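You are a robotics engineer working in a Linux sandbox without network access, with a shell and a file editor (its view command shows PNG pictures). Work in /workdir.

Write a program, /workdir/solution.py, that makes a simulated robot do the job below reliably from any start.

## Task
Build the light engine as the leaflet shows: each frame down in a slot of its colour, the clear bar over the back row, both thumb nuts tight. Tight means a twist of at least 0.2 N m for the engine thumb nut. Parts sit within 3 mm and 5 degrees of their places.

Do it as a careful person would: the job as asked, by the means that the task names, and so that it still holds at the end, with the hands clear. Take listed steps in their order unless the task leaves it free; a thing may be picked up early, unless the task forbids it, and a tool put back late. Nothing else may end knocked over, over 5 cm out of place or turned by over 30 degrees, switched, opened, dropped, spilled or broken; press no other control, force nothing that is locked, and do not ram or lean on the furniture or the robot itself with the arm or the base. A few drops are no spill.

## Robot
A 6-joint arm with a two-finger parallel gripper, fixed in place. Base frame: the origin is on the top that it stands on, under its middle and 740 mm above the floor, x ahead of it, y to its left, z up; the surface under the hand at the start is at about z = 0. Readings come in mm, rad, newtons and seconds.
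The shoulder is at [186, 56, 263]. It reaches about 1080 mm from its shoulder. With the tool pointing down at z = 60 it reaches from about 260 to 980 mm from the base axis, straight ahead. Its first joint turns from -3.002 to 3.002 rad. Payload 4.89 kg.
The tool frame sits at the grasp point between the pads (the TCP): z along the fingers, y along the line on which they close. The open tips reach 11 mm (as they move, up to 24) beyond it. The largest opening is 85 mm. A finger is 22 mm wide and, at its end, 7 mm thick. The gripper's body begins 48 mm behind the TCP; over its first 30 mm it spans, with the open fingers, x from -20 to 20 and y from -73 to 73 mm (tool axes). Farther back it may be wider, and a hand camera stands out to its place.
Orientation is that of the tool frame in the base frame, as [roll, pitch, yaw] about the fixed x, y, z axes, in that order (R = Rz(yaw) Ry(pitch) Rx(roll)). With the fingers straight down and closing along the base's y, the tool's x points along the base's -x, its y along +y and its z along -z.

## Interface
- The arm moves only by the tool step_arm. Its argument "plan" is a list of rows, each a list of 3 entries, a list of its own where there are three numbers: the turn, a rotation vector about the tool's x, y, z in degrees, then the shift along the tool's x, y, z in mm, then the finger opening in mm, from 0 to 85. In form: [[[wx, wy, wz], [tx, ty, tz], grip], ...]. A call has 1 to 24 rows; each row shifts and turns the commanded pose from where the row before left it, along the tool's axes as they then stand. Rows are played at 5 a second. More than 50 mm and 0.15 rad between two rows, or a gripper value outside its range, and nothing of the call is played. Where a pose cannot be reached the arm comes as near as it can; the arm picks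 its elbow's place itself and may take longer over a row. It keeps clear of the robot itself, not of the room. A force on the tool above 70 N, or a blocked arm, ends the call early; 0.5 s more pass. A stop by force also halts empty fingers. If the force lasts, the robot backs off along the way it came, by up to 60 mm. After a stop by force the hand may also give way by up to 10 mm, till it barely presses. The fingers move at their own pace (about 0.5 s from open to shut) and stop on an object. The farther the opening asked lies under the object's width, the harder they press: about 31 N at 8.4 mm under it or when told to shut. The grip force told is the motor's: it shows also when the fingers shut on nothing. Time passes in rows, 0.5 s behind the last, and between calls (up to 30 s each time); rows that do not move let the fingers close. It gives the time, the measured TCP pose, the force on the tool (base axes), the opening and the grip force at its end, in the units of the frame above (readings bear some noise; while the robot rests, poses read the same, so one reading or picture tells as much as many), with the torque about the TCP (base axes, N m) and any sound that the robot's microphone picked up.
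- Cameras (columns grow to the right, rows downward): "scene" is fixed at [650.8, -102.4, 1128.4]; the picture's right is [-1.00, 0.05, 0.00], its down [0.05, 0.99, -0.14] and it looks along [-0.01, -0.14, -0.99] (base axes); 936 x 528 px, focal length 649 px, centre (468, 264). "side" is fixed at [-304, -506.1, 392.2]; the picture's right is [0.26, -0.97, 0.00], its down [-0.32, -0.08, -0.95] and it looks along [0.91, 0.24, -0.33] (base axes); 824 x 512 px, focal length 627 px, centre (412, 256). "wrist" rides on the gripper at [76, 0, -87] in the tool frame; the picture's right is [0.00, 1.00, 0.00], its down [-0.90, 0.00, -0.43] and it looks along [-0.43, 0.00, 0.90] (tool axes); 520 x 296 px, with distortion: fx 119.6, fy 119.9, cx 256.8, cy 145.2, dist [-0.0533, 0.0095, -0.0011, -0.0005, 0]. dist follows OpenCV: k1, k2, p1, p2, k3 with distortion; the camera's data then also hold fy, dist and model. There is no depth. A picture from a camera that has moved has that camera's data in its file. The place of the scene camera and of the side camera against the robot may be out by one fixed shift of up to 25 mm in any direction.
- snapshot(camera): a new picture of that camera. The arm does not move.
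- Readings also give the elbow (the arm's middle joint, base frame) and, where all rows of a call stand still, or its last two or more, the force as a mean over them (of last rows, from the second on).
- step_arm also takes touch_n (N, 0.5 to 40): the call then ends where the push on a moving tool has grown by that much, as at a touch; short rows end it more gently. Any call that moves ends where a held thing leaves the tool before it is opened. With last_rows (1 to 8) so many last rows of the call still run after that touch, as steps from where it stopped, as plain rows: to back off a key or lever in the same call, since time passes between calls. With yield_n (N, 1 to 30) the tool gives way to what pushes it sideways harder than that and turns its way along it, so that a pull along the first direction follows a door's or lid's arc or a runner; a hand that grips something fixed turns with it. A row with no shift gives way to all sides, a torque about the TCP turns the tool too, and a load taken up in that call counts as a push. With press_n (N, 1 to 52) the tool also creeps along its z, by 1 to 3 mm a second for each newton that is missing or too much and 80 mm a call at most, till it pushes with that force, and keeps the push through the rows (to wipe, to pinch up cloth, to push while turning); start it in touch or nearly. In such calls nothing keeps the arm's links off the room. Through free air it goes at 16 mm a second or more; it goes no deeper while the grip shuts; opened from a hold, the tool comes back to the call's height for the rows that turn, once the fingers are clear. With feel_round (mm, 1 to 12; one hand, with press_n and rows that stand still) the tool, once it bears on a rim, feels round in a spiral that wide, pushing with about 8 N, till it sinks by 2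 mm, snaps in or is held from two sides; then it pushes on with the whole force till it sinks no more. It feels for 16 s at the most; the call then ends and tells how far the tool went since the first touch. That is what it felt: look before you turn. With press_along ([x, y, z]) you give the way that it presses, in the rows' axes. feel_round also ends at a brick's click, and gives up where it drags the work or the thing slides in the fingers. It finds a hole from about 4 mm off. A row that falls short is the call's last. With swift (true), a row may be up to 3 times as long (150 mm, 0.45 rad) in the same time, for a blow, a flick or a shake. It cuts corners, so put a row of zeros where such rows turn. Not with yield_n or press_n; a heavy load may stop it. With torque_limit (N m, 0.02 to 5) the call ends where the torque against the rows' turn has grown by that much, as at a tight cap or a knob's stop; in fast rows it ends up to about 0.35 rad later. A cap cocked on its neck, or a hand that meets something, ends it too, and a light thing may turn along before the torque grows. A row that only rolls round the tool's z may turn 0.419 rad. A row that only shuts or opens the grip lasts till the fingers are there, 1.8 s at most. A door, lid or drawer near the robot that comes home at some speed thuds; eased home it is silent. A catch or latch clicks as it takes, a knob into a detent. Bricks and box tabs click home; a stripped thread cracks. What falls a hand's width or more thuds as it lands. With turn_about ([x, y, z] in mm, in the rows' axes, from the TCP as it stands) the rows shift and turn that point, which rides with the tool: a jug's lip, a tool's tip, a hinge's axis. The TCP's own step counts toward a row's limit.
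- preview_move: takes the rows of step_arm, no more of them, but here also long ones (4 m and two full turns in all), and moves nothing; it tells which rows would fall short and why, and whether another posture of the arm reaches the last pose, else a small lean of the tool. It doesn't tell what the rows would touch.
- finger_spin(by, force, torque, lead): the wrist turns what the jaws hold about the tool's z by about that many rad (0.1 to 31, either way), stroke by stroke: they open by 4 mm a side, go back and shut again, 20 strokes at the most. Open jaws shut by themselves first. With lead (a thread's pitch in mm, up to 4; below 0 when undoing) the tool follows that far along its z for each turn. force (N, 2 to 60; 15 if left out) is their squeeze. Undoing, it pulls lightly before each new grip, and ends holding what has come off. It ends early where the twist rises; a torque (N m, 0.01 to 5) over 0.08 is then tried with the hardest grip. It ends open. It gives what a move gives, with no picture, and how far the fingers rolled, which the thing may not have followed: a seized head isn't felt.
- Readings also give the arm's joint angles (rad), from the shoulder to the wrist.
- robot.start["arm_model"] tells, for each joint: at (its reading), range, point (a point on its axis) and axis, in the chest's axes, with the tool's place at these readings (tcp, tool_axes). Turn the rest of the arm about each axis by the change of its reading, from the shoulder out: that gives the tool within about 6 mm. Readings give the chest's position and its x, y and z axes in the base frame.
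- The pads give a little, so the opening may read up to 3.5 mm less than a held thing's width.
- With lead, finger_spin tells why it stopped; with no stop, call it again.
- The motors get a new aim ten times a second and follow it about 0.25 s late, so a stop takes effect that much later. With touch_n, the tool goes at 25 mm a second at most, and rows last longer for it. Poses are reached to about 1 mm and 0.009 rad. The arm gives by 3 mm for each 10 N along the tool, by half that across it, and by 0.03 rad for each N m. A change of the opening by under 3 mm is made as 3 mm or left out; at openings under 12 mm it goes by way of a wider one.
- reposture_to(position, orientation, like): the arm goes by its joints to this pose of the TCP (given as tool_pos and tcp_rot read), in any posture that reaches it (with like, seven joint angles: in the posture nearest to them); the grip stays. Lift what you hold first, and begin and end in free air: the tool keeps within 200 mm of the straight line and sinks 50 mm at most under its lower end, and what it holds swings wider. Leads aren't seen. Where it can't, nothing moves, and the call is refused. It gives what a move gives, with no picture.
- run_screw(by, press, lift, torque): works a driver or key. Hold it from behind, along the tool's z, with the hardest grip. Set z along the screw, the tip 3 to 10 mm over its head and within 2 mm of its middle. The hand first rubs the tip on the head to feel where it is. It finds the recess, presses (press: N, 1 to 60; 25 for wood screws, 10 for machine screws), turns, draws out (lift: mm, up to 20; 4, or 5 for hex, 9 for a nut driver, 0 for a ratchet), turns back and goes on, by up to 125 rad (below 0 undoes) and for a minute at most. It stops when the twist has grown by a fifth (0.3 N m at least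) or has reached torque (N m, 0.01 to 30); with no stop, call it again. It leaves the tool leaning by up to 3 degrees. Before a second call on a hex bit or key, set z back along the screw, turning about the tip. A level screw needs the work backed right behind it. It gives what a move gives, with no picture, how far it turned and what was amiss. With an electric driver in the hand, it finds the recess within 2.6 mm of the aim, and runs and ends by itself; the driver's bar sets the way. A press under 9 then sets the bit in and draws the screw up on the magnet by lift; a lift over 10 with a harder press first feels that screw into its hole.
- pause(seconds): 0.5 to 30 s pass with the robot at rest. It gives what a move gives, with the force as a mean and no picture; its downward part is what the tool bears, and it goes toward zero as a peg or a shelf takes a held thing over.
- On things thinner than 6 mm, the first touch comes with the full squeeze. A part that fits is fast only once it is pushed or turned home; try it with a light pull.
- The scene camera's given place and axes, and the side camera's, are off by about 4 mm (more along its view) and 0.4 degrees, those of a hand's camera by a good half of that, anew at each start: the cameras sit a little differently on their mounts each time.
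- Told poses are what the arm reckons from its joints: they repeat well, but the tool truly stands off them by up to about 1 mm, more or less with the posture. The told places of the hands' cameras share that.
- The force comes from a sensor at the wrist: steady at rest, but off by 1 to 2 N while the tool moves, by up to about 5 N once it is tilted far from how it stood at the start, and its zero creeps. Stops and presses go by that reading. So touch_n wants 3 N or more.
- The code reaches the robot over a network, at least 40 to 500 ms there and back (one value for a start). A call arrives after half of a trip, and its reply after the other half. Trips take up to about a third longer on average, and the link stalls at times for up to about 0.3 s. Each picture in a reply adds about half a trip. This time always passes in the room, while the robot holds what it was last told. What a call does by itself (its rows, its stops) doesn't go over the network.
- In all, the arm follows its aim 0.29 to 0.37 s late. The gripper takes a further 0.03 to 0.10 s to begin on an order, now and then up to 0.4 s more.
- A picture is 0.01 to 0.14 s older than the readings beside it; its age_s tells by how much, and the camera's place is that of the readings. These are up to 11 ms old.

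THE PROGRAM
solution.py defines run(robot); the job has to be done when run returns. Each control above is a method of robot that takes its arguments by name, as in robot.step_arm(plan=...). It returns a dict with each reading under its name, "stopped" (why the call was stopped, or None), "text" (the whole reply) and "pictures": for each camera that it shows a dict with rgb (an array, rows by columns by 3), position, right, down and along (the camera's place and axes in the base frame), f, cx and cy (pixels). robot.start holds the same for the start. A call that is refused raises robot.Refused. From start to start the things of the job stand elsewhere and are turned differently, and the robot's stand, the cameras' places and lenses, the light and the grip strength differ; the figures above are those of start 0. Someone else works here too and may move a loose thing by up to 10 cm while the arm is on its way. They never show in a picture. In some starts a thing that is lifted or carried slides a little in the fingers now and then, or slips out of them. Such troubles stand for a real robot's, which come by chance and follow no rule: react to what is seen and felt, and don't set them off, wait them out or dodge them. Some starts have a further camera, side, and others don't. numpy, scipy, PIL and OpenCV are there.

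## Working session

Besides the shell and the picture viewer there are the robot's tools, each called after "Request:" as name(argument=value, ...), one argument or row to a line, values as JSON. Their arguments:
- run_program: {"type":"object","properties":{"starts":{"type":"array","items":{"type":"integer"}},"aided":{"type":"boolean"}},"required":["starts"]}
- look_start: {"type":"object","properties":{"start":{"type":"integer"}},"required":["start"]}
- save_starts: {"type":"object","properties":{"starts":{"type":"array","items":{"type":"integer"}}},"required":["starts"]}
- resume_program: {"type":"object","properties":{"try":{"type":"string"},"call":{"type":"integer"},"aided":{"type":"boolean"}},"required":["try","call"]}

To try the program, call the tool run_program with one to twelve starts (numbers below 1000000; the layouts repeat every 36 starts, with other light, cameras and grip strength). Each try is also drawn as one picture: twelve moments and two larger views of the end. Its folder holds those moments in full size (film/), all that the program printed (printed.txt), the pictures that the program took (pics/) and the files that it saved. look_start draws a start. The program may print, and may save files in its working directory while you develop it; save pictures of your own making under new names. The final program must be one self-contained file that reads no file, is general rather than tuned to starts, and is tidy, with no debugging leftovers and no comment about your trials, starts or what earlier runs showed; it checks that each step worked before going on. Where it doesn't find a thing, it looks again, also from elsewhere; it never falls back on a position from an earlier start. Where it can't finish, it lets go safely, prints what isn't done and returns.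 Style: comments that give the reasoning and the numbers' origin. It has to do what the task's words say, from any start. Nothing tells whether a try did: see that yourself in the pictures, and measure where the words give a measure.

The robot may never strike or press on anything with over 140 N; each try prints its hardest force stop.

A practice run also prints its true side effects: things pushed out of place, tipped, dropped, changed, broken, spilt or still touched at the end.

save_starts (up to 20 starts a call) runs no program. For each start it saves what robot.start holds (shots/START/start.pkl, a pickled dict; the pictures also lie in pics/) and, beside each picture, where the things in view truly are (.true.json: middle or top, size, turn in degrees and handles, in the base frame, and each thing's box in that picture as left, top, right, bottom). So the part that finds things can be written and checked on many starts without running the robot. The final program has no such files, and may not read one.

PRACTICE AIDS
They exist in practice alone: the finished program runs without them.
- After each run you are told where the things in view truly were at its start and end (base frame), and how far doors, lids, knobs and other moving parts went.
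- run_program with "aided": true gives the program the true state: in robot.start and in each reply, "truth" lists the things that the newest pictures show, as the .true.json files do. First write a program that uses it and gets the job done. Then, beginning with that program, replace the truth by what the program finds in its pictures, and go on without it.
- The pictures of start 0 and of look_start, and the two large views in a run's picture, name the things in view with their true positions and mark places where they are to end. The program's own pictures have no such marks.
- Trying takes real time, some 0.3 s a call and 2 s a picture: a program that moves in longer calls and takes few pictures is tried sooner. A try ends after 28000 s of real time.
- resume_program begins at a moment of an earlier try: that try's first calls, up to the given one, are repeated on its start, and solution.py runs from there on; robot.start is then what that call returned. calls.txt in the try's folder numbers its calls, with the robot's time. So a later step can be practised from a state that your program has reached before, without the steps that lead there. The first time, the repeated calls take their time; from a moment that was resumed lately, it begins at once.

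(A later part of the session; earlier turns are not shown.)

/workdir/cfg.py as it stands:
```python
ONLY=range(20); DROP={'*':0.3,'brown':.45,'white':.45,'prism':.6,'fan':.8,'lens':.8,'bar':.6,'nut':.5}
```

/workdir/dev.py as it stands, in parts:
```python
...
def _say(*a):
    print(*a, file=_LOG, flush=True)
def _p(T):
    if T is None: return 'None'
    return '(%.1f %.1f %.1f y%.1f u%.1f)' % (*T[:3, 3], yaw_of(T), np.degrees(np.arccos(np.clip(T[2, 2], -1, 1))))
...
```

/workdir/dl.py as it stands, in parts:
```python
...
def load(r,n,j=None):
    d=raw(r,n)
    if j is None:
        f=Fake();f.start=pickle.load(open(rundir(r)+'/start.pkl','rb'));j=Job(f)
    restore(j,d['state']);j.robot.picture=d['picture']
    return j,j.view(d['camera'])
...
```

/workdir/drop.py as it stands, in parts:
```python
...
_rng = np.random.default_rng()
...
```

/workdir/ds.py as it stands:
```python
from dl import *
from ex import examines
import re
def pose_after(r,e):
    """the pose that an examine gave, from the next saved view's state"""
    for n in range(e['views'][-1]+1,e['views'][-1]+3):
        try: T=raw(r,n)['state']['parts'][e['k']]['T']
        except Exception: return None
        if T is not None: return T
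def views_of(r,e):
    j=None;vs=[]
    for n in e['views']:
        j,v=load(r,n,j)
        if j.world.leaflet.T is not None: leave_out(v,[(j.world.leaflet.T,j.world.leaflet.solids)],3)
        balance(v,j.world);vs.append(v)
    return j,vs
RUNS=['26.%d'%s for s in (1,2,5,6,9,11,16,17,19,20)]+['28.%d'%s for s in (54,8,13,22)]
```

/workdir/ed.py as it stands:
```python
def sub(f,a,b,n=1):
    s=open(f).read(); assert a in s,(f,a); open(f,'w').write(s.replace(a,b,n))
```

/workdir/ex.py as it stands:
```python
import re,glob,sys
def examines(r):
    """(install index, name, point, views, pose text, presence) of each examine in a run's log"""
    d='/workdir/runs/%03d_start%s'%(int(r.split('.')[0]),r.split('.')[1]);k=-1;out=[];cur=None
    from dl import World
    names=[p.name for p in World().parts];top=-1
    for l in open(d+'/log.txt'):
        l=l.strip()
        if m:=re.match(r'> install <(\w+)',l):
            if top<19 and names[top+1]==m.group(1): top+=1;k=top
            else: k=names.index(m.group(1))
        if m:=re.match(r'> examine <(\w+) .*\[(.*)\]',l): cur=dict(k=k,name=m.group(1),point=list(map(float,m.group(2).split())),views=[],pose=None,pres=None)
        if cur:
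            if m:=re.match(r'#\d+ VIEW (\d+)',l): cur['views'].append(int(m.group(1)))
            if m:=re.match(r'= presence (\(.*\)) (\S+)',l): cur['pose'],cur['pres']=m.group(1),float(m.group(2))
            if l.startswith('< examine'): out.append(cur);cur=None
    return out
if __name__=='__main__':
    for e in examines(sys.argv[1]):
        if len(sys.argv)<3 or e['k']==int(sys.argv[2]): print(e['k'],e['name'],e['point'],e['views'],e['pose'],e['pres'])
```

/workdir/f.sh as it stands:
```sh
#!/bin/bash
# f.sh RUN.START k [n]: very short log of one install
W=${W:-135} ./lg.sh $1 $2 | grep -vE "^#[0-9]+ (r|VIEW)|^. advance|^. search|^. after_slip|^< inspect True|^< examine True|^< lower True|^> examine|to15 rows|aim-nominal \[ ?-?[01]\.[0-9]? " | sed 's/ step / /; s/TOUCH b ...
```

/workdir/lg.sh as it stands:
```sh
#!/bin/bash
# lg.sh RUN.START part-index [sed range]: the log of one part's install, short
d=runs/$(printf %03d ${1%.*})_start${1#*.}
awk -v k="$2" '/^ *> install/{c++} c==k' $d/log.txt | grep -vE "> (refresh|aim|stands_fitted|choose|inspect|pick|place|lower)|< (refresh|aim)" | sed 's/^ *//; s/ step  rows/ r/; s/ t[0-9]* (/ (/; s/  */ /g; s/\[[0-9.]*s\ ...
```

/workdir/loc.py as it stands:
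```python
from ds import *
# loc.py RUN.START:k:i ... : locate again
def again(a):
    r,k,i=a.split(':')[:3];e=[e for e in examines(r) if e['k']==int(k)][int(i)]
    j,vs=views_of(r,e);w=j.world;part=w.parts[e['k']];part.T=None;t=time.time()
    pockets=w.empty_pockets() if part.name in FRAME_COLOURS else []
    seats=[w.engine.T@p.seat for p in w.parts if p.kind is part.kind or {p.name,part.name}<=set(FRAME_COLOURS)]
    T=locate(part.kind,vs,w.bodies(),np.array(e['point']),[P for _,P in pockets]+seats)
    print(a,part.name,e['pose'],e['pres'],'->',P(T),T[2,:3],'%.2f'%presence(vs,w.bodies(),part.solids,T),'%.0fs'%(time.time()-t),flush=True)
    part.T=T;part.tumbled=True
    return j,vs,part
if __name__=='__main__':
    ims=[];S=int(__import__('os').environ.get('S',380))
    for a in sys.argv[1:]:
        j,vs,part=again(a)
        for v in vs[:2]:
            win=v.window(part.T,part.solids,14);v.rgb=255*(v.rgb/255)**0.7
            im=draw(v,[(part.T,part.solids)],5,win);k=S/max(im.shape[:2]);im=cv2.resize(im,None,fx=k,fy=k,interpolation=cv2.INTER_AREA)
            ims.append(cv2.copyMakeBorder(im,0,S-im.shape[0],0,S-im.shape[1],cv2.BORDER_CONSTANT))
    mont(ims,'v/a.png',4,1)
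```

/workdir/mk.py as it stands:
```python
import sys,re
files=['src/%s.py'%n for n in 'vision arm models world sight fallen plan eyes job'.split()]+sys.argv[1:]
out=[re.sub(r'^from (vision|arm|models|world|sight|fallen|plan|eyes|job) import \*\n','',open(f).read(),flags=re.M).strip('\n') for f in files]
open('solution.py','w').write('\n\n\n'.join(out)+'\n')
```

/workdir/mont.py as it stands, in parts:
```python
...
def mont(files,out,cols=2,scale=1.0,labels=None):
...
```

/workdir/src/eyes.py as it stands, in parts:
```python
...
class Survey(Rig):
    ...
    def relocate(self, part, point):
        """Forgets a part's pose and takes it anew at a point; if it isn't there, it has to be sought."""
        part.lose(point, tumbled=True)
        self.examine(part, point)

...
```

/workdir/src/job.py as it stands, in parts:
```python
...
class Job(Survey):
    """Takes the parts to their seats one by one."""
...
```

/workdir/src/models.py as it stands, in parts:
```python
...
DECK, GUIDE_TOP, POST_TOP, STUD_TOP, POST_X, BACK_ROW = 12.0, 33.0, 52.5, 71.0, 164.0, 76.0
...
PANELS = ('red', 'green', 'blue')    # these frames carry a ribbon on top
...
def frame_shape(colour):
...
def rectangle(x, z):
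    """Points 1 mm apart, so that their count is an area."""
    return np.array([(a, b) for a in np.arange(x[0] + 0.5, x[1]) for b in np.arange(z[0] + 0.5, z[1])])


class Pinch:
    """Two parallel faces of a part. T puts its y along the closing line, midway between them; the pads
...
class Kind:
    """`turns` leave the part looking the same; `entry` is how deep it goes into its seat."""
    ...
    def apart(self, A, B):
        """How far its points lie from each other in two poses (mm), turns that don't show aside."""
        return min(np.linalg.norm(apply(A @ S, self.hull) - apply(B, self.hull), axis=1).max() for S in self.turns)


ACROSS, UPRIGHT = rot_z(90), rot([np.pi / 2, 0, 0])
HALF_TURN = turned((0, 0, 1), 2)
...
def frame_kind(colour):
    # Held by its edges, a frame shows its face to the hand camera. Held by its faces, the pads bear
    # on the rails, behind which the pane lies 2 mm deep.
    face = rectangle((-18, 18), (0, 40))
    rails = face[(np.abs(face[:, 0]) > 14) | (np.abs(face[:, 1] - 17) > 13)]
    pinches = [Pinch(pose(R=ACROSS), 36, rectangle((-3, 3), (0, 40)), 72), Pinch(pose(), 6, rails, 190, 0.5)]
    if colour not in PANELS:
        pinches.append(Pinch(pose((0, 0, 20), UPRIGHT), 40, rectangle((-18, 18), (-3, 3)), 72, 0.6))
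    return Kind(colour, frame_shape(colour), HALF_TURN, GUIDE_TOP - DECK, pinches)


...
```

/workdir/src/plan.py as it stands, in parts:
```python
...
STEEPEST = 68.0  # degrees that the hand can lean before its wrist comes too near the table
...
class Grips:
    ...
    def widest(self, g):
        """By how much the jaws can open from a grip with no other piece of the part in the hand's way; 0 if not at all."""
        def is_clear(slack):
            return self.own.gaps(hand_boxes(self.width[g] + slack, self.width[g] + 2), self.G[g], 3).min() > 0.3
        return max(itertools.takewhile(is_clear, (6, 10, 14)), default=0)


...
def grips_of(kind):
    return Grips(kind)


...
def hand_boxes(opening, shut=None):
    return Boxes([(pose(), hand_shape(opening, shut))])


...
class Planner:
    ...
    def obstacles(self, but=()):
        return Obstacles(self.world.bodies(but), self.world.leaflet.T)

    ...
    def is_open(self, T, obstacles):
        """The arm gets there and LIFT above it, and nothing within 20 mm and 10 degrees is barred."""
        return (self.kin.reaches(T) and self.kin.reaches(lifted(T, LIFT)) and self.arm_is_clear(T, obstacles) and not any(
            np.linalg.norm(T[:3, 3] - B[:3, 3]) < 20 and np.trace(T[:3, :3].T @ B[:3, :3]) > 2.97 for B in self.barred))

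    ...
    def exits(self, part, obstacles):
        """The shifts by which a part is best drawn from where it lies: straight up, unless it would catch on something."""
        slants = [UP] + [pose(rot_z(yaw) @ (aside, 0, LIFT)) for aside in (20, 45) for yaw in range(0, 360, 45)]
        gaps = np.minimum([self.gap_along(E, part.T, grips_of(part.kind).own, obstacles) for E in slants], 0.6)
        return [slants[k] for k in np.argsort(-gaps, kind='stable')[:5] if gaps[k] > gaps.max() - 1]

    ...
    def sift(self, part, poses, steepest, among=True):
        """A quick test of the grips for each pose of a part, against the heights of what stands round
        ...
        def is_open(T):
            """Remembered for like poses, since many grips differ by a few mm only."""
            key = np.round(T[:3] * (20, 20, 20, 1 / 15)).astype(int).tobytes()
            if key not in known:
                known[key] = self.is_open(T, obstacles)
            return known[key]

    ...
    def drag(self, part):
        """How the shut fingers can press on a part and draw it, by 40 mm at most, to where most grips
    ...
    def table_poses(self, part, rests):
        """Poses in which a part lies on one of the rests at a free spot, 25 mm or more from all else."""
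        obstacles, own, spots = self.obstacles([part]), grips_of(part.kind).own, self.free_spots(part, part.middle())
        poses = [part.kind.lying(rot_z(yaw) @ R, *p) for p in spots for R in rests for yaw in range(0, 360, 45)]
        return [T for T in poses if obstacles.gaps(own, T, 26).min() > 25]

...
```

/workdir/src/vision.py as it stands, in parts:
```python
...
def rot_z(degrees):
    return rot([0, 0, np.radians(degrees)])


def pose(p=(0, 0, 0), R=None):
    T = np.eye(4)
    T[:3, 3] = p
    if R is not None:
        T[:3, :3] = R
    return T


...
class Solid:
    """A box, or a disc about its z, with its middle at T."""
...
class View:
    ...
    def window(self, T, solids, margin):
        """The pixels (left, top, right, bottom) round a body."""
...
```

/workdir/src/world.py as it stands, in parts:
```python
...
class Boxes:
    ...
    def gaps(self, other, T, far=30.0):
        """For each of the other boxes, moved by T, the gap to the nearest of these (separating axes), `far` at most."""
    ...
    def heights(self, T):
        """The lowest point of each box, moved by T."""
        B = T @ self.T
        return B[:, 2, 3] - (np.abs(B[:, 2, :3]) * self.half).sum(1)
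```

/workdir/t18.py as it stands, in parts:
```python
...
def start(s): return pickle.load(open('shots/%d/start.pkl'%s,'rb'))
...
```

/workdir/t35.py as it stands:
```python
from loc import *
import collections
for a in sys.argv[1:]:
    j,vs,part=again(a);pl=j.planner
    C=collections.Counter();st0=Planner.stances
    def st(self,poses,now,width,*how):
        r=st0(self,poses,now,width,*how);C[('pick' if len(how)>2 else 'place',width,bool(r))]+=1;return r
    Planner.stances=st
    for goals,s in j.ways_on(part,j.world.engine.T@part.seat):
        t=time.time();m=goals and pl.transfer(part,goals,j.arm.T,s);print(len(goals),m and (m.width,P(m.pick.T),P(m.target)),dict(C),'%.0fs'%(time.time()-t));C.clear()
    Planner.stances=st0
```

```bash
cd /workdir && export OMP_NUM_THREADS=1 OPENBLAS_NUM_THREADS=1; cat > t44.py <<'E'
from loc import *
j,vs,part=again(sys.argv[1]);pl=j.planner;T0=part.T
ob=pl.obstacles([part]);gr=grips_of(part.kind)
for s in [rot_z(200)@(44,0,0),rot_z(260)@(8,0,0)]:
    part.T=pose(s)@T0
    starts,ups=pl.sift(part,[part.T],STEEPEST)
    print('exits',[E[:3,3] for E in pl.exits(part,ob)][:2])
    for g in np.flatnonzero(np.isfinite(ups).any(0))[:30:4]:
        T=starts[np.isfinite(ups[:,g])][0]@gr.G[g];w=gr.width[g];jaws=hand_boxes(w+6,w)
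        print(w,P(T),'%.2f'%gr.cost[g],gr.widest(g),ob.gaps(jaws,T,6).min().round(1),jaws.heights(T).min().round(1),pl.is_open(T,ob))
    goals=pl.table_poses(part,[part.T[:3,:3]]);print(len(goals),P(goals[0]))
    ends,downs=pl.sift(part,goals,STEEPEST,np.isfinite(ups).any(0));print(np.isfinite(downs).any(0).sum())
E
timeout 550 python3 t44.py 28.54:1:3
```

```text
28.54:1:3 red (464.0 -398.0 3.9 y74.8 u89.8) 2.63 -> (464.0 -398.0 3.9 y74.8 u89.8) [ 0.02 -1.    0.  ] 2.63 9s
exits [array([ 0.,  0., 45.]), array([20.,  0., 45.])]
36 (415.8 -411.6 28.3 y-15.4 u172.6) 2.60 14 0.6 3.6 True
36 (401.2 -407.7 28.4 y-15.4 u172.6) 2.07 14 0.7 3.7 True
36 (398.6 -407.0 28.3 y-15.1 u172.2) 1.94 14 0.6 3.6 True
36 (389.9 -404.6 28.6 y-15.1 u172.2) 2.47 14 0.8 3.8 True
36 (395.8 -406.2 28.7 y164.9 u172.2) 2.37 14 1.0 4.0 True
36 (404.5 -408.6 28.5 y164.9 u172.2) 2.37 14 0.7 3.7 True
36 (409.9 -410.0 28.6 y164.6 u172.6) 2.50 14 0.8 3.8 True
24 (470.7 -594.2 3.3 y74.8 u89.8)
28
exits [array([ 0.,  0., 45.]), array([20.,  0., 45.])]
36 (455.8 -404.5 28.3 y-15.4 u172.6) 2.60 14 0.6 3.6 True
36 (441.2 -400.5 28.4 y-15.4 u172.6) 2.07 14 0.7 3.7 True
36 (438.6 -399.8 28.3 y-15.1 u172.2) 1.94 14 0.6 3.6 True
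36 (435.7 -399.0 28.7 y164.9 u172.2) 2.37 14 0.4 4.0 True
36 (444.5 -401.4 28.5 y164.9 u172.2) 2.37 14 0.7 3.7 True
36 (449.9 -402.9 28.6 y164.6 u172.6) 2.50 14 0.8 3.8 True
24 (470.7 -594.2 3.3 y74.8 u89.8)
24
```

```bash
cd /workdir && export OMP_NUM_THREADS=1 OPENBLAS_NUM_THREADS=1; python3 - <<'E'
from ed import sub
sub('src/models.py','''    pinches = [Pinch(pose(R=ACROSS), 36, rectangle((-3, 3), (0, 40)), 72), Pinch(pose(), 6, rails, 190, 0.5)]
    if colour not in PANELS:
        pinches.append(Pinch(pose((0, 0, 20), UPRIGHT), 40, rectangle((-18, 18), (-3, 3)), 72, 0.6))
    return Kind(colour, frame_shape(colour), HALF_TURN, GUIDE_TOP - DECK, pinches)
''','''    ribbon = rectangle((-11, 11), (-1, 1)) if colour in PANELS else None
    return Kind(colour, frame_shape(colour), HALF_TURN, GUIDE_TOP - DECK,
                [Pinch(pose(R=ACROSS), 36, rectangle((-3, 3), (0, 40)), 72), Pinch(pose(), 6, rails, 190, 0.5),
                 Pinch(pose((0, 0, 20), UPRIGHT), 40, rectangle((-18, 18), (-3, 3)), 72, 0.6, ribbon)])
''')
E
timeout 550 python3 t35.py 28.54:1:3
```

```text
28.54:1:3 red (464.0 -398.0 3.9 y74.8 u89.8) 2.63 -> (464.0 -398.0 3.9 y74.8 u89.8) [ 0.02 -1.    0.  ] 2.63 11s
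24 None {} 1s
48 (np.int64(40), '(441.2 -405.9 26.6 y74.8 u158.5)', '(224.2 -635.3 3.0 y45.0 u90.0)') {('pick', np.int64(40), False): 16, ('pick', np.int64(40), True): 10, ('place', np.int64(40), True): 10} 2s
24 (np.int64(40), '(441.2 -405.9 26.6 y74.8 u158.5)', '(500.7 -594.2 3.3 y74.8 u89.8)') {('pick', np.int64(40), False): 16, ('pick', np.int64(40), True): 10, ('place', np.int64(40), True): 10} 2s
```

```bash
cd /workdir && cat >> drop.py <<'E'
_adv = Job.advance
_dragged = set()
def _adv2(self, part, seat):
    if part.T is not None and part.tumbled and not part.rack and id(part) not in _dragged and part.kind.apart(part.T, seat) > 10:
        _dragged.add(id(part))
        if _rng.random() < DRAG and part.name != 'bar':
            _say('FORCED DRAG', part.name, _p(part.T))
            self.relocate(part, self.drag(part))
            _say('AFTER DRAG', _p(part.T))
    return _adv(self, part, seat)
Job.advance = _adv2
E
sed -i 's/^ONLY=/DRAG=0.3; ONLY=/' cfg.py; python3 mk.py dev.py drop.py cfg.py && python3 -c "import solution"
```

```text
(no output)
```

Request:
run_program(
  starts=[23,24,26,27],
)

```text
start 23: the program ran to its end; ended at 3255 s after 1749 calls; force stops 0; side effects: none; picture: runs/029_start23/film.png
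truly, at the start (base frame, mm): relay lens middle [388.0, 7.0, 26.0], turned -47.0 degrees; red picture panel middle [414.0, 31.0, 31.0], turned -47.0 degrees; fold mirror middle [440.0, 56.0, 26.0], turned -47.0 degrees; purple dichroic mirror middle [467.0, 80.0, 26.0], turned -47.0 degrees; fold mirror middle [493.0, 105.0, 26.0], turned -47.0 degrees; relay lens middle [519.0, 130.0, 26.0], turned -47.0 degrees; green picture panel middle [545.0, 154.0, 31.0], turned -47.0 degrees; lens array middle [676.0, -357.0, 26.0], turned -43.0 degrees; fold mirror middle [701.0, -331.0, 26.0], turned -43.0 degrees; blue picture panel middle [726.0, -305.0, 31.0], turned -43.0 degrees; polarising plate middle [751.0, -278.0, 26.0], turned -43.0 degrees; yellow dichroic mirror middle [775.0, -252.0, 26.0], turned -43.0 degrees; lens array middle [800.0, -226.0, 26.0], turned -43.0 degrees; condenser lens middle [825.0, -200.0, 26.0], turned -43.0 degrees; combining prism middle [286.0, -110.0, 17.0], turned -120.0 degrees; flanged zoom lens middle [926.0, -251.0, 24.0], turned 107.0 degrees
truly, at the end (base frame, mm): relay lens middle [611.0, 33.0, 32.0], turned 45.0 degrees; red picture panel middle [560.0, -23.0, 37.0], turned -135.0 degrees; fold mirror middle [638.0, -101.0, 32.0], turned 0.0 degrees; purple dichroic mirror middle [638.0, 6.0, 32.0], turned 0.0 degrees; fold mirror middle [530.0, 7.0, 32.0], turned 90.0 degrees; relay lens middle [557.0, 33.0, 32.0], turned -45.0 degrees; green picture panel middle [607.0, -23.0, 37.0], turned -45.0 degrees; lens array middle [772.0, -127.0, 32.0], turned -135.0 degrees; fold mirror middle [584.0, 60.0, 32.0], turned 0.0 degrees; blue picture panel middle [608.0, -71.0, 37.0], turned 45.0 degrees; polarising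 plate middle [735.0, -91.0, 32.0], turned 45.0 degrees; yellow dichroic mirror middle [692.0, -47.0, 32.0], turned 179.0 degrees; lens array middle [753.0, -109.0, 32.0], turned -135.0 degrees; condenser lens middle [716.0, -73.0, 32.0], turned 45.0 degrees; combining prism middle [584.0, -47.0, 29.0], turned -45.0 degrees; flanged zoom lens middle [539.0, -92.0, 36.0], turned -45.0 degrees
Done: every part is in its place and both thumb nuts are tight.

start 24: the program ran to its end; ended at 2968 s after 1429 calls; force stops 0; side effects: none; picture: runs/029_start24/film.png
truly, at the start (base frame, mm): relay lens middle [369.0, -286.0, 26.0], turned 2.0 degrees; red picture panel middle [368.0, -250.0, 31.0], turned 2.0 degrees; fold mirror middle [367.0, -214.0, 26.0], turned 2.0 degrees; purple dichroic mirror middle [365.0, -178.0, 26.0], turned 2.0 degrees; fold mirror middle [364.0, -142.0, 26.0], turned 2.0 degrees; relay lens middle [363.0, -106.0, 26.0], turned 2.0 degrees; green picture panel middle [362.0, -70.0, 31.0], turned 2.0 degrees; lens array middle [858.0, -157.0, 26.0], turned -2.0 degrees; fold mirror middle [859.0, -121.0, 26.0], turned -2.0 degrees; blue picture panel middle [860.0, -85.0, 31.0], turned -2.0 degrees; polarising plate middle [862.0, -49.0, 26.0], turned -2.0 degrees; yellow dichroic mirror middle [863.0, -13.0, 26.0], turned -2.0 degrees; lens array middle [865.0, 23.0, 26.0], turned -2.0 degrees; condenser lens middle [866.0, 59.0, 26.0], turned -2.0 degrees; combining prism middle [528.0, -421.0, 17.0], turned 35.0 degrees; flanged zoom lens middle [1026.0, 33.0, 24.0], turned 140.0 degrees
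truly, at the end (base frame, mm): relay lens middle [471.0, -81.0, 32.0], turned 0.0 degrees; red picture panel middle [513.0, -120.0, 37.0], turned 90.0 degrees; fold mirror middle [471.0, -120.0, 32.0], turned -45.0 degrees; purple dichroic mirror middle [547.0, -43.0, 32.0], turned 45.0 degrees; fold mirror middle [623.0, -119.0, 32.0], turned 45.0 degrees; relay lens middle [509.0, -43.0, 32.0], turned 90.0 degrees; green picture panel middle [547.0, -85.0, 37.0], turned 0.0 degrees; lens array middle [711.0, -43.0, 32.0], turned 90.0 degrees; fold mirror middle [471.0, -43.0, 32.0], turned -135.0 degrees; blue picture panel middle [581.0, -120.0, 37.0], turned -90.0 degrees; polarising plate middle [685.0, -44.0, 32.0], turned -90.0 degrees; yellow dichroic mirror middle [623.0, -43.0, 32.0], turned 45.0 degrees; lens array middle [737.0, -43.0, 32.0], turned -90.0 degrees; condenser lens middle [659.0, -44.0, 32.0], turned 90.0 degrees; combining prism middle [547.0, -120.0, 29.0], turned 0.0 degrees; flanged zoom lens middle [548.0, -183.0, 36.0], turned 0.0 degrees
Done: every part is in its place and both thumb nuts are tight.

start 26: the program ran to its end; ended at 2185 s after 1118 calls; force stops 0; side effects: none; picture: runs/029_start26/film.png
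truly, at the start (base frame, mm): relay lens middle [308.0, -340.0, 26.0], turned -3.0 degrees; red picture panel middle [310.0, -304.0, 31.0], turned -3.0 degrees; fold mirror middle [313.0, -268.0, 26.0], turned -3.0 degrees; purple dichroic mirror middle [315.0, -232.0, 26.0], turned -3.0 degrees; fold mirror middle [317.0, -196.0, 26.0], turned -3.0 degrees; relay lens middle [319.0, -160.0, 26.0], turned -3.0 degrees; green picture panel middle [321.0, -125.0, 31.0], turned -3.0 degrees; lens array middle [842.0, -306.0, 26.0], turned 0.0 degrees; fold mirror middle [842.0, -270.0, 26.0], turned 0.0 degrees; blue picture panel middle [842.0, -234.0, 31.0], turned 0.0 degrees; polarising plate middle [841.0, -198.0, 26.0], turned 0.0 degrees; yellow dichroic mirror middle [841.0, -162.0, 26.0], turned 0.0 degrees; lens array middle [841.0, -126.0, 26.0], turned 0.0 degrees; condenser lens middle [841.0, -90.0, 26.0], turned 0.0 degrees; combining prism middle [370.0, -404.0, 17.0], turned -151.0 degrees; flanged zoom lens middle [1036.0, -94.0, 24.0], turned 173.0 degrees
truly, at the end (base frame, mm): relay lens middle [472.0, -182.0, 32.0], turned 0.0 degrees; red picture panel middle [513.0, -220.0, 37.0], turned 91.0 degrees; fold mirror middle [472.0, -220.0, 32.0], turned -45.0 degrees; purple dichroic mirror middle [547.0, -144.0, 32.0], turned 45.0 degrees; fold mirror middle [623.0, -219.0, 32.0], turned 46.0 degrees; relay lens middle [509.0, -144.0, 32.0], turned 90.0 degrees; green picture panel middle [547.0, -186.0, 37.0], turned 0.0 degrees; lens array middle [737.0, -144.0, 32.0], turned 90.0 degrees; fold mirror middle [471.0, -144.0, 32.0], turned 45.0 degrees; blue picture panel middle [582.0, -220.0, 37.0], turned -90.0 degrees; polarising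 plate middle [685.0, -144.0, 32.0], turned 89.0 degrees; yellow dichroic mirror middle [623.0, -144.0, 32.0], turned 46.0 degrees; lens array middle [711.0, -144.0, 32.0], turned -90.0 degrees; condenser lens middle [659.0, -144.0, 32.0], turned -89.0 degrees; combining prism middle [547.0, -219.0, 29.0], turned -90.0 degrees; flanged zoom lens middle [547.0, -283.0, 36.0], turned 0.0 degrees
Done: every part is in its place and both thumb nuts are tight.

start 27: the program ran to its end; ended at 1791 s after 981 calls; force stops 0; side effects: none; picture: runs/029_start27/film.png
truly, at the start (base frame, mm): relay lens middle [319.0, -363.0, 26.0], turned -10.0 degrees; red picture panel middle [326.0, -327.0, 31.0], turned -10.0 degrees; fold mirror middle [332.0, -292.0, 26.0], turned -10.0 degrees; purple dichroic mirror middle [339.0, -256.0, 26.0], turned -10.0 degrees; fold mirror middle [345.0, -221.0, 26.0], turned -10.0 degrees; relay lens middle [351.0, -186.0, 26.0], turned -10.0 degrees; green picture panel middle [358.0, -150.0, 31.0], turned -10.0 degrees; lens array middle [829.0, -228.0, 26.0], turned -3.0 degrees; fold mirror middle [831.0, -192.0, 26.0], turned -3.0 degrees; blue picture panel middle [833.0, -156.0, 31.0], turned -3.0 degrees; polarising plate middle [835.0, -120.0, 26.0], turned -3.0 degrees; yellow dichroic mirror middle [837.0, -84.0, 26.0], turned -3.0 degrees; lens array middle [839.0, -49.0, 26.0], turned -3.0 degrees; condenser lens middle [841.0, -13.0, 26.0], turned -3.0 degrees; combining prism middle [504.0, -267.0, 17.0], turned 98.0 degrees; flanged zoom lens middle [973.0, -128.0, 24.0], turned 80.0 degrees
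truly, at the end (base frame, mm): relay lens middle [510.0, -44.0, 32.0], turned -90.0 degrees; red picture panel middle [514.0, -120.0, 37.0], turned 90.0 degrees; fold mirror middle [624.0, -120.0, 32.0], turned 44.0 degrees; purple dichroic mirror middle [548.0, -44.0, 32.0], turned 45.0 degrees; fold mirror middle [472.0, -120.0, 32.0], turned 136.0 degrees; relay lens middle [472.0, -82.0, 32.0], turned 1.0 degrees; green picture panel middle [548.0, -86.0, 37.0], turned 0.0 degrees; lens array middle [712.0, -44.0, 32.0], turned 89.0 degrees; fold mirror middle [472.0, -44.0, 32.0], turned 46.0 degrees; blue picture panel middle [582.0, -120.0, 37.0], turned -90.0 degrees; polarising plate middle [686.0, -44.0, 32.0], turned -90.0 degrees; yellow dichroic mirror middle [624.0, -44.0, 32.0], turned 45.0 degrees; lens array middle [738.0, -44.0, 32.0], turned -90.0 degrees; condenser lens middle [660.0, -44.0, 32.0], turned -90.0 degrees; combining prism middle [548.0, -120.0, 29.0], turned 90.0 degrees; flanged zoom lens middle [548.0, -184.0, 36.0], turned 0.0 degrees
Done: every part is in its place and both thumb nuts are tight.
```

```bash
cd /workdir; W=260 python3 t28.py 29; grep -h -A14 "FORCED DRAG" runs/029_*/log.txt | grep -E "DRAG|drag|to4|to12" | sed 's/^ *//' | cut -c1-170 | head -50
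```

```text
23 1 red ok (557 -52 44 u121) w36:21>21t (561 331 3 u90) w36:0>0t (410 298 3 u90) w36:45>45t (328 310 -0 u0) w36:0>0e
23 3 blue ok (609 -81 26 u89) w6:52>52t (374 -362 3 u90) (374 -362 3 u90) w36:45>45t (477 -468 -0 u0) w36:0>0e
23 5 brown ok (498 99 50 u158) w36:22>22t (603 338 40 u180) w36:30>60t (510 408 3 u90) w36:60>30t (539 308 -0 u0) w36:0>0e
23 7 yellow ok (773 -271 22 u90) w40:0>0t (330 -372 3 u90) (330 -371 3 u90) w36:30>60t (330 -351 -0 u0) w36:0>0e
23 8 purple ok (520 70 13 u91) w40:1>1t (358 329 3 u90) w36:45>45t (478 282 -0 u0) w36:0>0e feel
23 12 pink ok (757 -160 12 u0) w6:0>0e
23 13 white ok (862 -241 3 u90) w36:38>52t (570 -530 -0 u0) w36:0>0e feel
23 14 white ok (720 -216 21 u111) w36:10>10t (466 298 3 u90) w36:45>45t (358 311 -0 u0) w36:0>0e
23 15 fan ok (714 -259 11 u79) w40:6>6t (464 295 6 u90) w40:22>68t (594 342 0 u0) w40:0>0e feel
23 16 lens ok (812 -195 18 u0) w40:0>0e
23 19 nut ok (510 111 38 u180) w25:0>0t SLIP (520 131 38 u180) w25:0>0t (562 282 20 u180) w25:52>38t (449 261 13 u90) w25:38>52t (445 252 -0 u0) w25:0>0e
24 0 prism ok (614 -232 15 u90) w30:45>45t (337 -414 -0 u0) w30:0>0e
24 1 red ok (509 -173 15 u99) w36:6>6t (659 -400 3 u90) w36:45>45t (396 -505 -0 u0) w36:0>0e
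24 4 brown ok x x (591 -82 15 u90) w40:0>0t (325 -398 3 u90) (331 -398 3 u90) w36:60>30t SLIP (603 -411 3 u90) w36:45>45t (607 -415 -0 u0) w36:0>0e
24 7 yellow ok (623 -43 12 u0)
24 8 purple ok (519 -78 12 u0) w36:0>0e
24 11 teal ok (718 29 40 u180) w36:30>60t (352 -431 3 u90) w36:30>60t (217 -384 -0 u0) w36:0>0e
24 15 fan ok (786 -94 10 u90) w40:15>15t (580 -486 6 u90) w40:22>68t (576 -476 0 u0) w40:0>0e
24 16 lens ok (983 73 -0 u0) (998 57 23 u90) w40:8>8e!pick (981 74 -0 u0) (980 74 -0 u0) w40:8>8e!pick (998 58 23 u89) w52:0>0e!pick w6:22>68t SLIP (737 -323 -0 u0) w40:0>0e
24 17 bar ok (604 -81 35 u74) w3:16>38t SLIP (715 -371 17 u124) w3:34>38t (37 -475 0 u0) w14:30>30e feel
26 3 blue ok (635 -258 22 u90) w6:0>0t (703 43 18 u90) w6:45>45t (785 92 -0 u0) w36:0>0e
26 4 brown ok (614 -180 30 u89) (617 -183 30 u90) w6:12>12t!pick (616 -182 30 u90) w6:0>0t!pick w6:0>0t (619 18 18 u90) w6:52>38t (605 3 -0 u0) w36:0>0e
26 12 pink ok (748 -165 12 u0) w36:0>0e
26 13 white ok (796 -129 9 u90) (794 -118 7 u90) w40:0>0t!pick w40:0>0t (576 23 3 u90) w36:22>68t unload (577 -20 -0 u0) w36:0>0e
26 15 fan ok (803 -389 6 u90) w40:22>68t (517 -538 0 u0) (518 -539 0 u0) w40:0>0e
26 17 bar ok (641 -413 0 u0) (639 -421 16 u124) w14:0>0e!pick w3:34>38t (575 -512 0 u0) w14:0>0e
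27 5 brown ok (468 -270 3 u90) w36:45>45t (436 -497 -0 u0) (435 -499 40 u180) (429 -479 3 u90) w36:30>60t!pick w36:60>30t (466 -499 -0 u0) w36:0>0e
27 10 orange ok (393 -246 3 u90) w40:0>0t (583 -480 3 u90) w36:45>45t (435 -496 -0 u0) w36:0>0e
27 12 pink ok (722 -74 12 u6) w36:6>0e
27 17 bar ok (681 -336 0 u0) w14:0>0e
27 18 nut ok (350 -46 13 u90) w25:8>8t (474 -439 13 u90) w25:38>52t (644 -349 -0 u0) w25:0>0e
27 19 nut ok (445 -228 -0 u0) w25:0>0e
FORCED DRAG blue (373.5 -362.5 3.0 y-135.6 u90.0)
> drag <blue (373.5 -362.5 3.0 y-135.6 u90.0)>
#339 step to4 rows17 t588 (391.0 -380.0 29.7 y0.3 u179.6) F [-0.2 -0.8  1.1] w0.0 STOP  9: TOUCH by as much as was asked; the c   
#340 step to12 rows4 t589 (399.1 -380.3 30.1 y0.3 u179.6) F [-0.5 -0.7 -0.4] w0.0    
< drag [ 399.1 -380.3    3. ] [12.8s]
FORCED DRAG yellow (329.9 -371.6 3.0 y0.9 u90.0)
> drag <yellow (329.9 -371.6 3.0 y0.9 u90.0)>
#699 step to4 rows18 t1209 (329.9 -352.4 29.8 y-0.4 u179.7) F [-0.6 -0.6  0.2] w0.0 STOP  11: TOUCH by as much as was asked; the    
#700 step to12 rows12 t1212 (353.3 -352.8 30.0 y-0.4 u179.7) F [-1.  -1.2  0. ] w0.0    
< drag [ 353.3 -352.8    3. ] [17.8s]
FORCED DRAG brown (325.3 -398.3 3.0 y-142.9 u90.0)
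> drag <brown (325.3 -398.3 3.0 y-142.9 u90.0)>
#411 step to4 rows17 t752 (337.5 -414.3 30.2 y-0.1 u179.9) F [ 0.2 -0.4  0.6] w0.0 STOP  9: TOUCH by as much as was asked; the c   
#412 step to12 rows4 t754 (345.9 -413.8 30.0 y-0.1 u179.9) F [-0.4 -0.8 -0.3] w0.0    
< drag [ 345.9 -413.8    3. ] [16.8s]
FORCED DRAG lens (998.5 56.8 23.4 y-131.6 u90.1)
> drag <lens (998.5 56.8 23.4 y-131.6 u90.1)>
< drag [980.9  73.2  23.3] [13.4s]
AFTER DRAG (981.3 73.8 -0.0 y136.9 u0.0)
FORCED DRAG fan (517.2 -537.5 0.0 y135.8 u0.0)
> drag <fan (517.2 -537.5 0.0 y135.8 u0.0)>
#862 step to4 rows17 t1429 (517.1 -537.4 63.6 y0.2 u180.0) F [0.  0.4 0.1] w0.0 STOP  12: TOUCH by as much as was asked; the    
#863 step to12 rows20 t1434 (509.1 -577.3 63.6 y0.2 u179.9) F [ 0.3  0.8 -0.4] w0.0    
< drag [ 509.1 -577.3   20. ] [28.4s]
FORCED DRAG brown (436.5 -497.4 -0.0 y-45.0 u0.0)
> drag <brown (436.5 -497.4 -0.0 y-45.0 u0.0)>
#214 step to4 rows16 t329 (436.5 -497.3 64.4 y0.3 u179.6) F [-0.6  0.3  0.3] w0.0 STOP  11: TOUCH by as much as was asked; the    
#215 step to12 rows20 t334 (406.5 -523.4 64.4 y0.3 u179.6) F [-0.1  0.   0.3] w0.0    
< drag [ 406.5 -523.4   20. ] [16.0s]
```

```bash
cd /workdir && ./f.sh 29.24 17 70 | cut -c1-150
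```

```text
> install <lens (1029 32 0 y141 u0)>
> watch_leaflet 
< watch_leaflet None 
< choose Move(w40 (1025 28 45 y-129 u157) o54 -> (548 -178 57 y90 u157) o54 engine) 
= presence (1026 33 0 y140 u0) 2.29
#1058 to5 (1023 29 45 y-129 u157) F [-0 -1 0.3] w53 
= peaks [[986 70 10. ] [806 150 40. ] [ 111 -144 40. ] [656 -39 22.1] [ 771 -244 10. ] [ 646 -264 10. ] [ 576.3
= presence (983 72 -0 y136 u0) 2.10
= presence (982 72 -0 y135 u0) 1.89
#1090 to5 (983 74 37 y-133 u172) F [-0 -0 0.7] w54 
> relocate <lens (982 72 -0 y135 u0)> [982 72 24. ]
= presence (998 56 23 y-131 u90) 2.39
< relocate None 
< pick False 
FORCED DRAG lens (998 56 23 y-131 u90)
> drag <lens (998 56 23 y-131 u90)>
< drag [980 73 23.3] 
> relocate <lens (998 56 23 y-131 u90)> [980 73 23.3]
= presence (981 73 -0 y136 u0) 1.94
< relocate None 
AFTER DRAG (981 73 -0 y136 u0)
< choose Move(w40 (982 74 36 y46 u172) o54 -> (548 -185 48 y-90 u172) o54 engine) 
= presence (981 72 -0 y137 u0) 2.14
#1124 to5 (981 73 36 y47 u172) F [-0 -0 0.5] w54 
> relocate <lens (981 72 -0 y137 u0)> [981 72 24. ]
= presence (980 74 -0 y137 u0) 2.05
< relocate None 
< pick False 
< choose Move(w52 (964 56 48 y-132 u180) o66 -> (548 -159 60 y90 u180) o66 engine) 
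= presence (979 73 -0 y137 u0) 2.02
#1146 to5 (963 55 48 y-132 u179) F [ 0. -1 0.2] w66 
> relocate <lens (979 73 -0 y137 u0)> [979 73 24. ]
= presence (998 57 23 y-139 u89) 2.23
< relocate None 
< pick False 
< choose Move(w6 (947 71 67 y140 u157) o20 -> (587 -454 47 y45 u112) o20 table) 
= presence (998 58 23 y-138 u89) 2.68
#1169 to5 (948 71 67 y141 u157) F [ 0 -0 1. ] w20 
< pick True 
> set_down Move(w6 (947 71 67 y141 u157) o20 -> (587 -454 47 y45 u112) o20 table)
DROPPED lens (659 -351 170 y74 u128)
= peaks [[ 731 -324 10. ] [ 691 -184 14.2] [ 371 -244 28. ] [ 551 -219 14. ] [ 866 -164 28. ] [ 486 -149 22. ] 
= presence (736 -323 -0 y31 u0) 2.08
= presence (737 -323 0 y31 u0) 2.40
#1205 to5 (740 -328 40 y121 u179) F [ 0. -0 -0.2] w54 
< pick True 
> insert Move(w40 (740 -328 39 y121 u180) o54 -> (548 -189 51 y90 u180) o54 engine)
> enter (548 -189 51 y90 u179) 21.00
#1213 to6 (549 -190 77 y89 u179) F [ 0 -0 -1.2] w40 
#1214 to8 (547 -190 52 y90 u179) F [-1 -1 0.7] w40 STOP 21: T
< enter True 
< stands_fitted True 
< insert True 
< install None 
RESULT 16 lens ok 170
> recheck [<prism (548 -119 12 y90 u0)> <red (514 -119 12 y90 u0)> <green (548 -85 12 y-0 u0)> <blue (582
> doubtful [<prism (548 -119 12 y90 u0)> <red (514 -119 12 y90 u0)> <green (548 -85 12 y-0 u0)> <blue (58
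< stands_fitted True 
< stands_fitted True 
< stands_fitted True 
< stands_fitted True 
< stands_fitted True 
< stands_fitted True 
< stands_fitted True 
< stands_fitted True 
< stands_fitted True 
< stands_fitted True 
< stands_fitted True 
< stands_fitted True 
< stands_fitted True 
```

```bash
cd /workdir && cat > solution.py <<'E'
import numpy as np
def run(robot):
    print(robot.start['tool_pos'], robot.start['ft_force'])
    r = robot.step_arm(plan=[[[0,0,0],[0,0,0],0]]*3, press_n=5)
    print(r['tool_pos'], r['ft_force'], r['stopped'])
    try:
        r = robot.step_arm(plan=[[[0,0,0],[2,0,0],0]]*12, press_n=5, touch_n=12)
        print(r['tool_pos'], r['ft_force'], r['stopped'], r['text'][:300])
    except robot.Refused as e:
        print('refused', e)
        r = robot.step_arm(plan=[[[0,0,0],[2,0,0],0]]*12, press_n=5)
        print(r['tool_pos'], r['ft_force'], r['stopped'], r['text'][:300])
    robot.step_arm(plan=[[[0,0,0],[0,0,-20],0]]*3)
E
grep -n "^339\|^ *339" runs/029_start23/calls.txt | cut -c1-200; sed -n 338,341p runs/029_start23/calls.txt | cut -c1-160
```

```text
339:339 587.5 s step_arm
338 585.0 s step_arm
339 587.5 s step_arm
340 589.1 s step_arm
341 590.6 s step_arm
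```

```bash
cd /workdir && W=190 ./lg.sh 29.24 17 | grep -E "^#(105[5-9]|106[0-3]|108[7-9]|109[0-3]|112[2-7]|114[4-9])" | grep -v VIEW
```

```text
#1057 r1 (1023.3 30.0 90.4 y-129.5 u157.1) F [-0.9 -1.7 0.3] w53.6 
#1058 step to5 rows12 (1023.4 29.7 45.1 y-129.5 u157.1) F [-0.4 -1.2 0.3] w53.6 
#1059 r1 (1023.3 29.6 45.2 y-129.5 u157.1) F [-1.2 -1.3 1.1] w40.0 
#1060 step to15 rows9 (1022.5 29.3 89.5 y-129.5 u157.0) F [-0.7 -1. 0. ] w0.0 STOP 9: the held thing left the tool; the co 
#1061 step to15 rows3 (1022.2 29.4 111.5 y-129.5 u157.0) F [-0.5 -1.4 0.1] w0.0 
#1062 r1 (1022.2 29.4 111.5 y-129.5 u157.0) F [-0.5 -1.5 -0.1] w85.2 
#1090 step to5 rows12 (983.9 74.0 37.0 y-133.9 u172.6) F [-0.4 -0.9 0.7] w54.3 
#1091 r1 (983.5 73.9 37.3 y-133.9 u172.6) F [-0.5 -1.2 0.6] w43.9 
#1092 r1 (983.5 73.9 37.2 y-133.9 u172.6) F [ 0. -1.3 0.5] w54.0 
#1093 r4 (983.8 73.9 82.0 y-133.9 u172.6) F [ 0.2 -0.8 0. ] w54.0 
#1123 r1 (982.1 73.3 81.0 y47.0 u172.7) F [ 0. -1.1 0.4] w54.0 
#1124 step to5 rows12 (981.8 73.4 36.4 y47.0 u172.7) F [-0.4 -0.8 0.5] w54.0 
#1125 r1 (981.7 73.4 36.4 y47.0 u172.6) F [-0.2 -1. 0.5] w43.9 
#1126 r1 (981.6 73.5 36.4 y47.0 u172.6) F [-0.5 -0.9 0.5] w54.0 
#1127 r4 (982.1 72.9 81.5 y47.0 u172.6) F [ 0.3 -1.1 -0.5] w54.0 
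#1146 step to5 rows12 (963.8 55.4 48.6 y-132.3 u179.6) F [ 0. -1.1 0.2] w66.0 
#1147 r1 (963.8 55.4 48.7 y-132.3 u179.7) F [ 0.2 -0.7 0.6] w48.0 
#1148 r1 (963.8 55.4 48.6 y-132.3 u179.7) F [ 0.2 -1. 0.4] w66.4 
#1149 r4 (963.6 55.2 93.3 y-132.3 u179.6) F [ 0.4 -0.9 -0.8] w66.4 
```

Request:
resume_program(
  try="029_start23",
  call=339,
)

```text
start 23: the program ran to its end; ended at 593 s after 3 calls; force stops 0; side effects: none; picture: runs/030_start23/film.png
truly, at the start (base frame, mm): relay lens middle [388.0, 7.0, 26.0], turned -47.0 degrees; red picture panel middle [414.0, 31.0, 31.0], turned -47.0 degrees; fold mirror middle [440.0, 56.0, 26.0], turned -47.0 degrees; purple dichroic mirror middle [467.0, 80.0, 26.0], turned -47.0 degrees; fold mirror middle [493.0, 105.0, 26.0], turned -47.0 degrees; relay lens middle [519.0, 130.0, 26.0], turned -47.0 degrees; green picture panel middle [545.0, 154.0, 31.0], turned -47.0 degrees; lens array middle [676.0, -357.0, 26.0], turned -43.0 degrees; fold mirror middle [701.0, -331.0, 26.0], turned -43.0 degrees; blue picture panel middle [726.0, -305.0, 31.0], turned -43.0 degrees; polarising plate middle [751.0, -278.0, 26.0], turned -43.0 degrees; yellow dichroic mirror middle [775.0, -252.0, 26.0], turned -43.0 degrees; lens array middle [800.0, -226.0, 26.0], turned -43.0 degrees; condenser lens middle [825.0, -200.0, 26.0], turned -43.0 degrees; combining prism middle [286.0, -110.0, 17.0], turned -120.0 degrees; flanged zoom lens middle [926.0, -251.0, 24.0], turned 107.0 degrees
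truly, at the end (base frame, mm): relay lens middle [388.0, 7.0, 26.0], turned -47.0 degrees; red picture panel middle [560.0, -23.0, 37.0], turned -135.0 degrees; fold mirror middle [440.0, 56.0, 26.0], turned -47.0 degrees; purple dichroic mirror middle [466.0, 81.0, 26.0], turned -47.0 degrees; fold mirror middle [493.0, 106.0, 26.0], turned -47.0 degrees; relay lens middle [519.0, 130.0, 26.0], turned -47.0 degrees; green picture panel middle [607.0, -23.0, 37.0], turned -45.0 degrees; lens array middle [676.0, -357.0, 26.0], turned -43.0 degrees; fold mirror middle [701.0, -331.0, 26.0], turned -43.0 degrees; blue picture panel middle [414.0, -382.0, 3.0], turned 44.0 degrees; polarising plate middle [751.0, -278.0, 26.0], turned -43.0 degrees; yellow dichroic mirror middle [775.0, -252.0, 26.0], turned -43.0 degrees; lens array middle [800.0, -226.0, 26.0], turned -43.0 degrees; condenser lens middle [825.0, -200.0, 26.0], turned -43.0 degrees; combining prism middle [584.0, -47.0, 29.0], turned -45.0 degrees; flanged zoom lens middle [926.0, -251.0, 24.0], turned 107.0 degrees
[391.2, -379.9, 29.7] [-0.2, -0.8, 1.1]
[391.2, -379.9, 29.7] [-0.5, 1.1, 5.8] None
[414.6, -380.9, 29.9] [-2.4, -0.3, 5.7] None time: 592.0
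tool_pos: [414.6, -380.9, 29.9]
tcp_rot: [-3.138, -0.002, 0.005]
ft_force: [-2.4, -0.3, 5.7]
torque: [0.02, -0.05, 0.02]
width: 0.0
finger_force: 30.6
joint angles: [-1.082, 0.564, 0.0, 2.112, 2.674, 1.569, 2.054]
elbow: [172.8, -196.9, 622.1]
joints allow a turn about the tool's z of: [
```

```bash
cd /workdir && export OMP_NUM_THREADS=1 OPENBLAS_NUM_THREADS=1; python3 ex.py 29.24 16; cat > t45.py <<'E'
from dl import *
r=sys.argv[1];p=np.array(sys.argv[2:5],float);h=float(sys.argv[5]);ims=[]
for n in map(int,sys.argv[6:]):
    j,v=load(r,n);win=v.window(pose(p),[Solid('a',pose(),(2*h,2*h,h))],2)
    s=max(win[2]-win[0],win[3]-win[1]);c=np.array(win).reshape(2,2).mean(0)
    im=255*np.clip(v.rgb/200,0,1)**0.55
    ims.append(cv2.resize(cv2.getRectSubPix(im.astype(np.float32),(int(s),int(s)),tuple(c)).astype(np.uint8)[:,:,::-1],(330,330),interpolation=cv2.INTER_CUBIC))
mont(ims,'v/a.png',min(3,len(ims)),1)
E
```

```text
16 lens [986.3, 70.4, 10.0] [182, 183, 184] (983.1 72.7 -0.0 y136.1 u0.0) 2.1
16 lens [982.7, 72.3, 24.0] [186, 187, 188] (998.5 56.8 23.4 y-131.6 u90.1) 2.39
16 lens [980.9, 73.2, 23.3] [189, 190, 191] (981.3 73.8 -0.0 y136.9 u0.0) 1.94
16 lens [981.3, 72.4, 24.0] [193, 194, 195] (980.5 74.2 -0.0 y137.4 u0.0) 2.05
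16 lens [979.3, 73.7, 24.0] [197, 198, 199] (998.0 57.8 23.0 y-139.4 u89.2) 2.23
16 lens [731.3, -324.6, 10.0] [205, 206, 207] (736.6 -323.4 -0.0 y31.3 u0.0) 2.08
```

```bash
cd /workdir && export OMP_NUM_THREADS=1 OPENBLAS_NUM_THREADS=1; python3 t45.py 29.24 981 73 24 36 186 187 188 197 198 199; cp v/a.png v/b.png; python3 t45.py 29.24 737 -323 24 36 205 206 207; python3 -c "
import cv2,numpy as np
cv2.imwrite('v/a.png',np.vstack([cv2.imread('v/b.png'),cv2.imread('v/a.png')]))"
```

```text
(no output)
```

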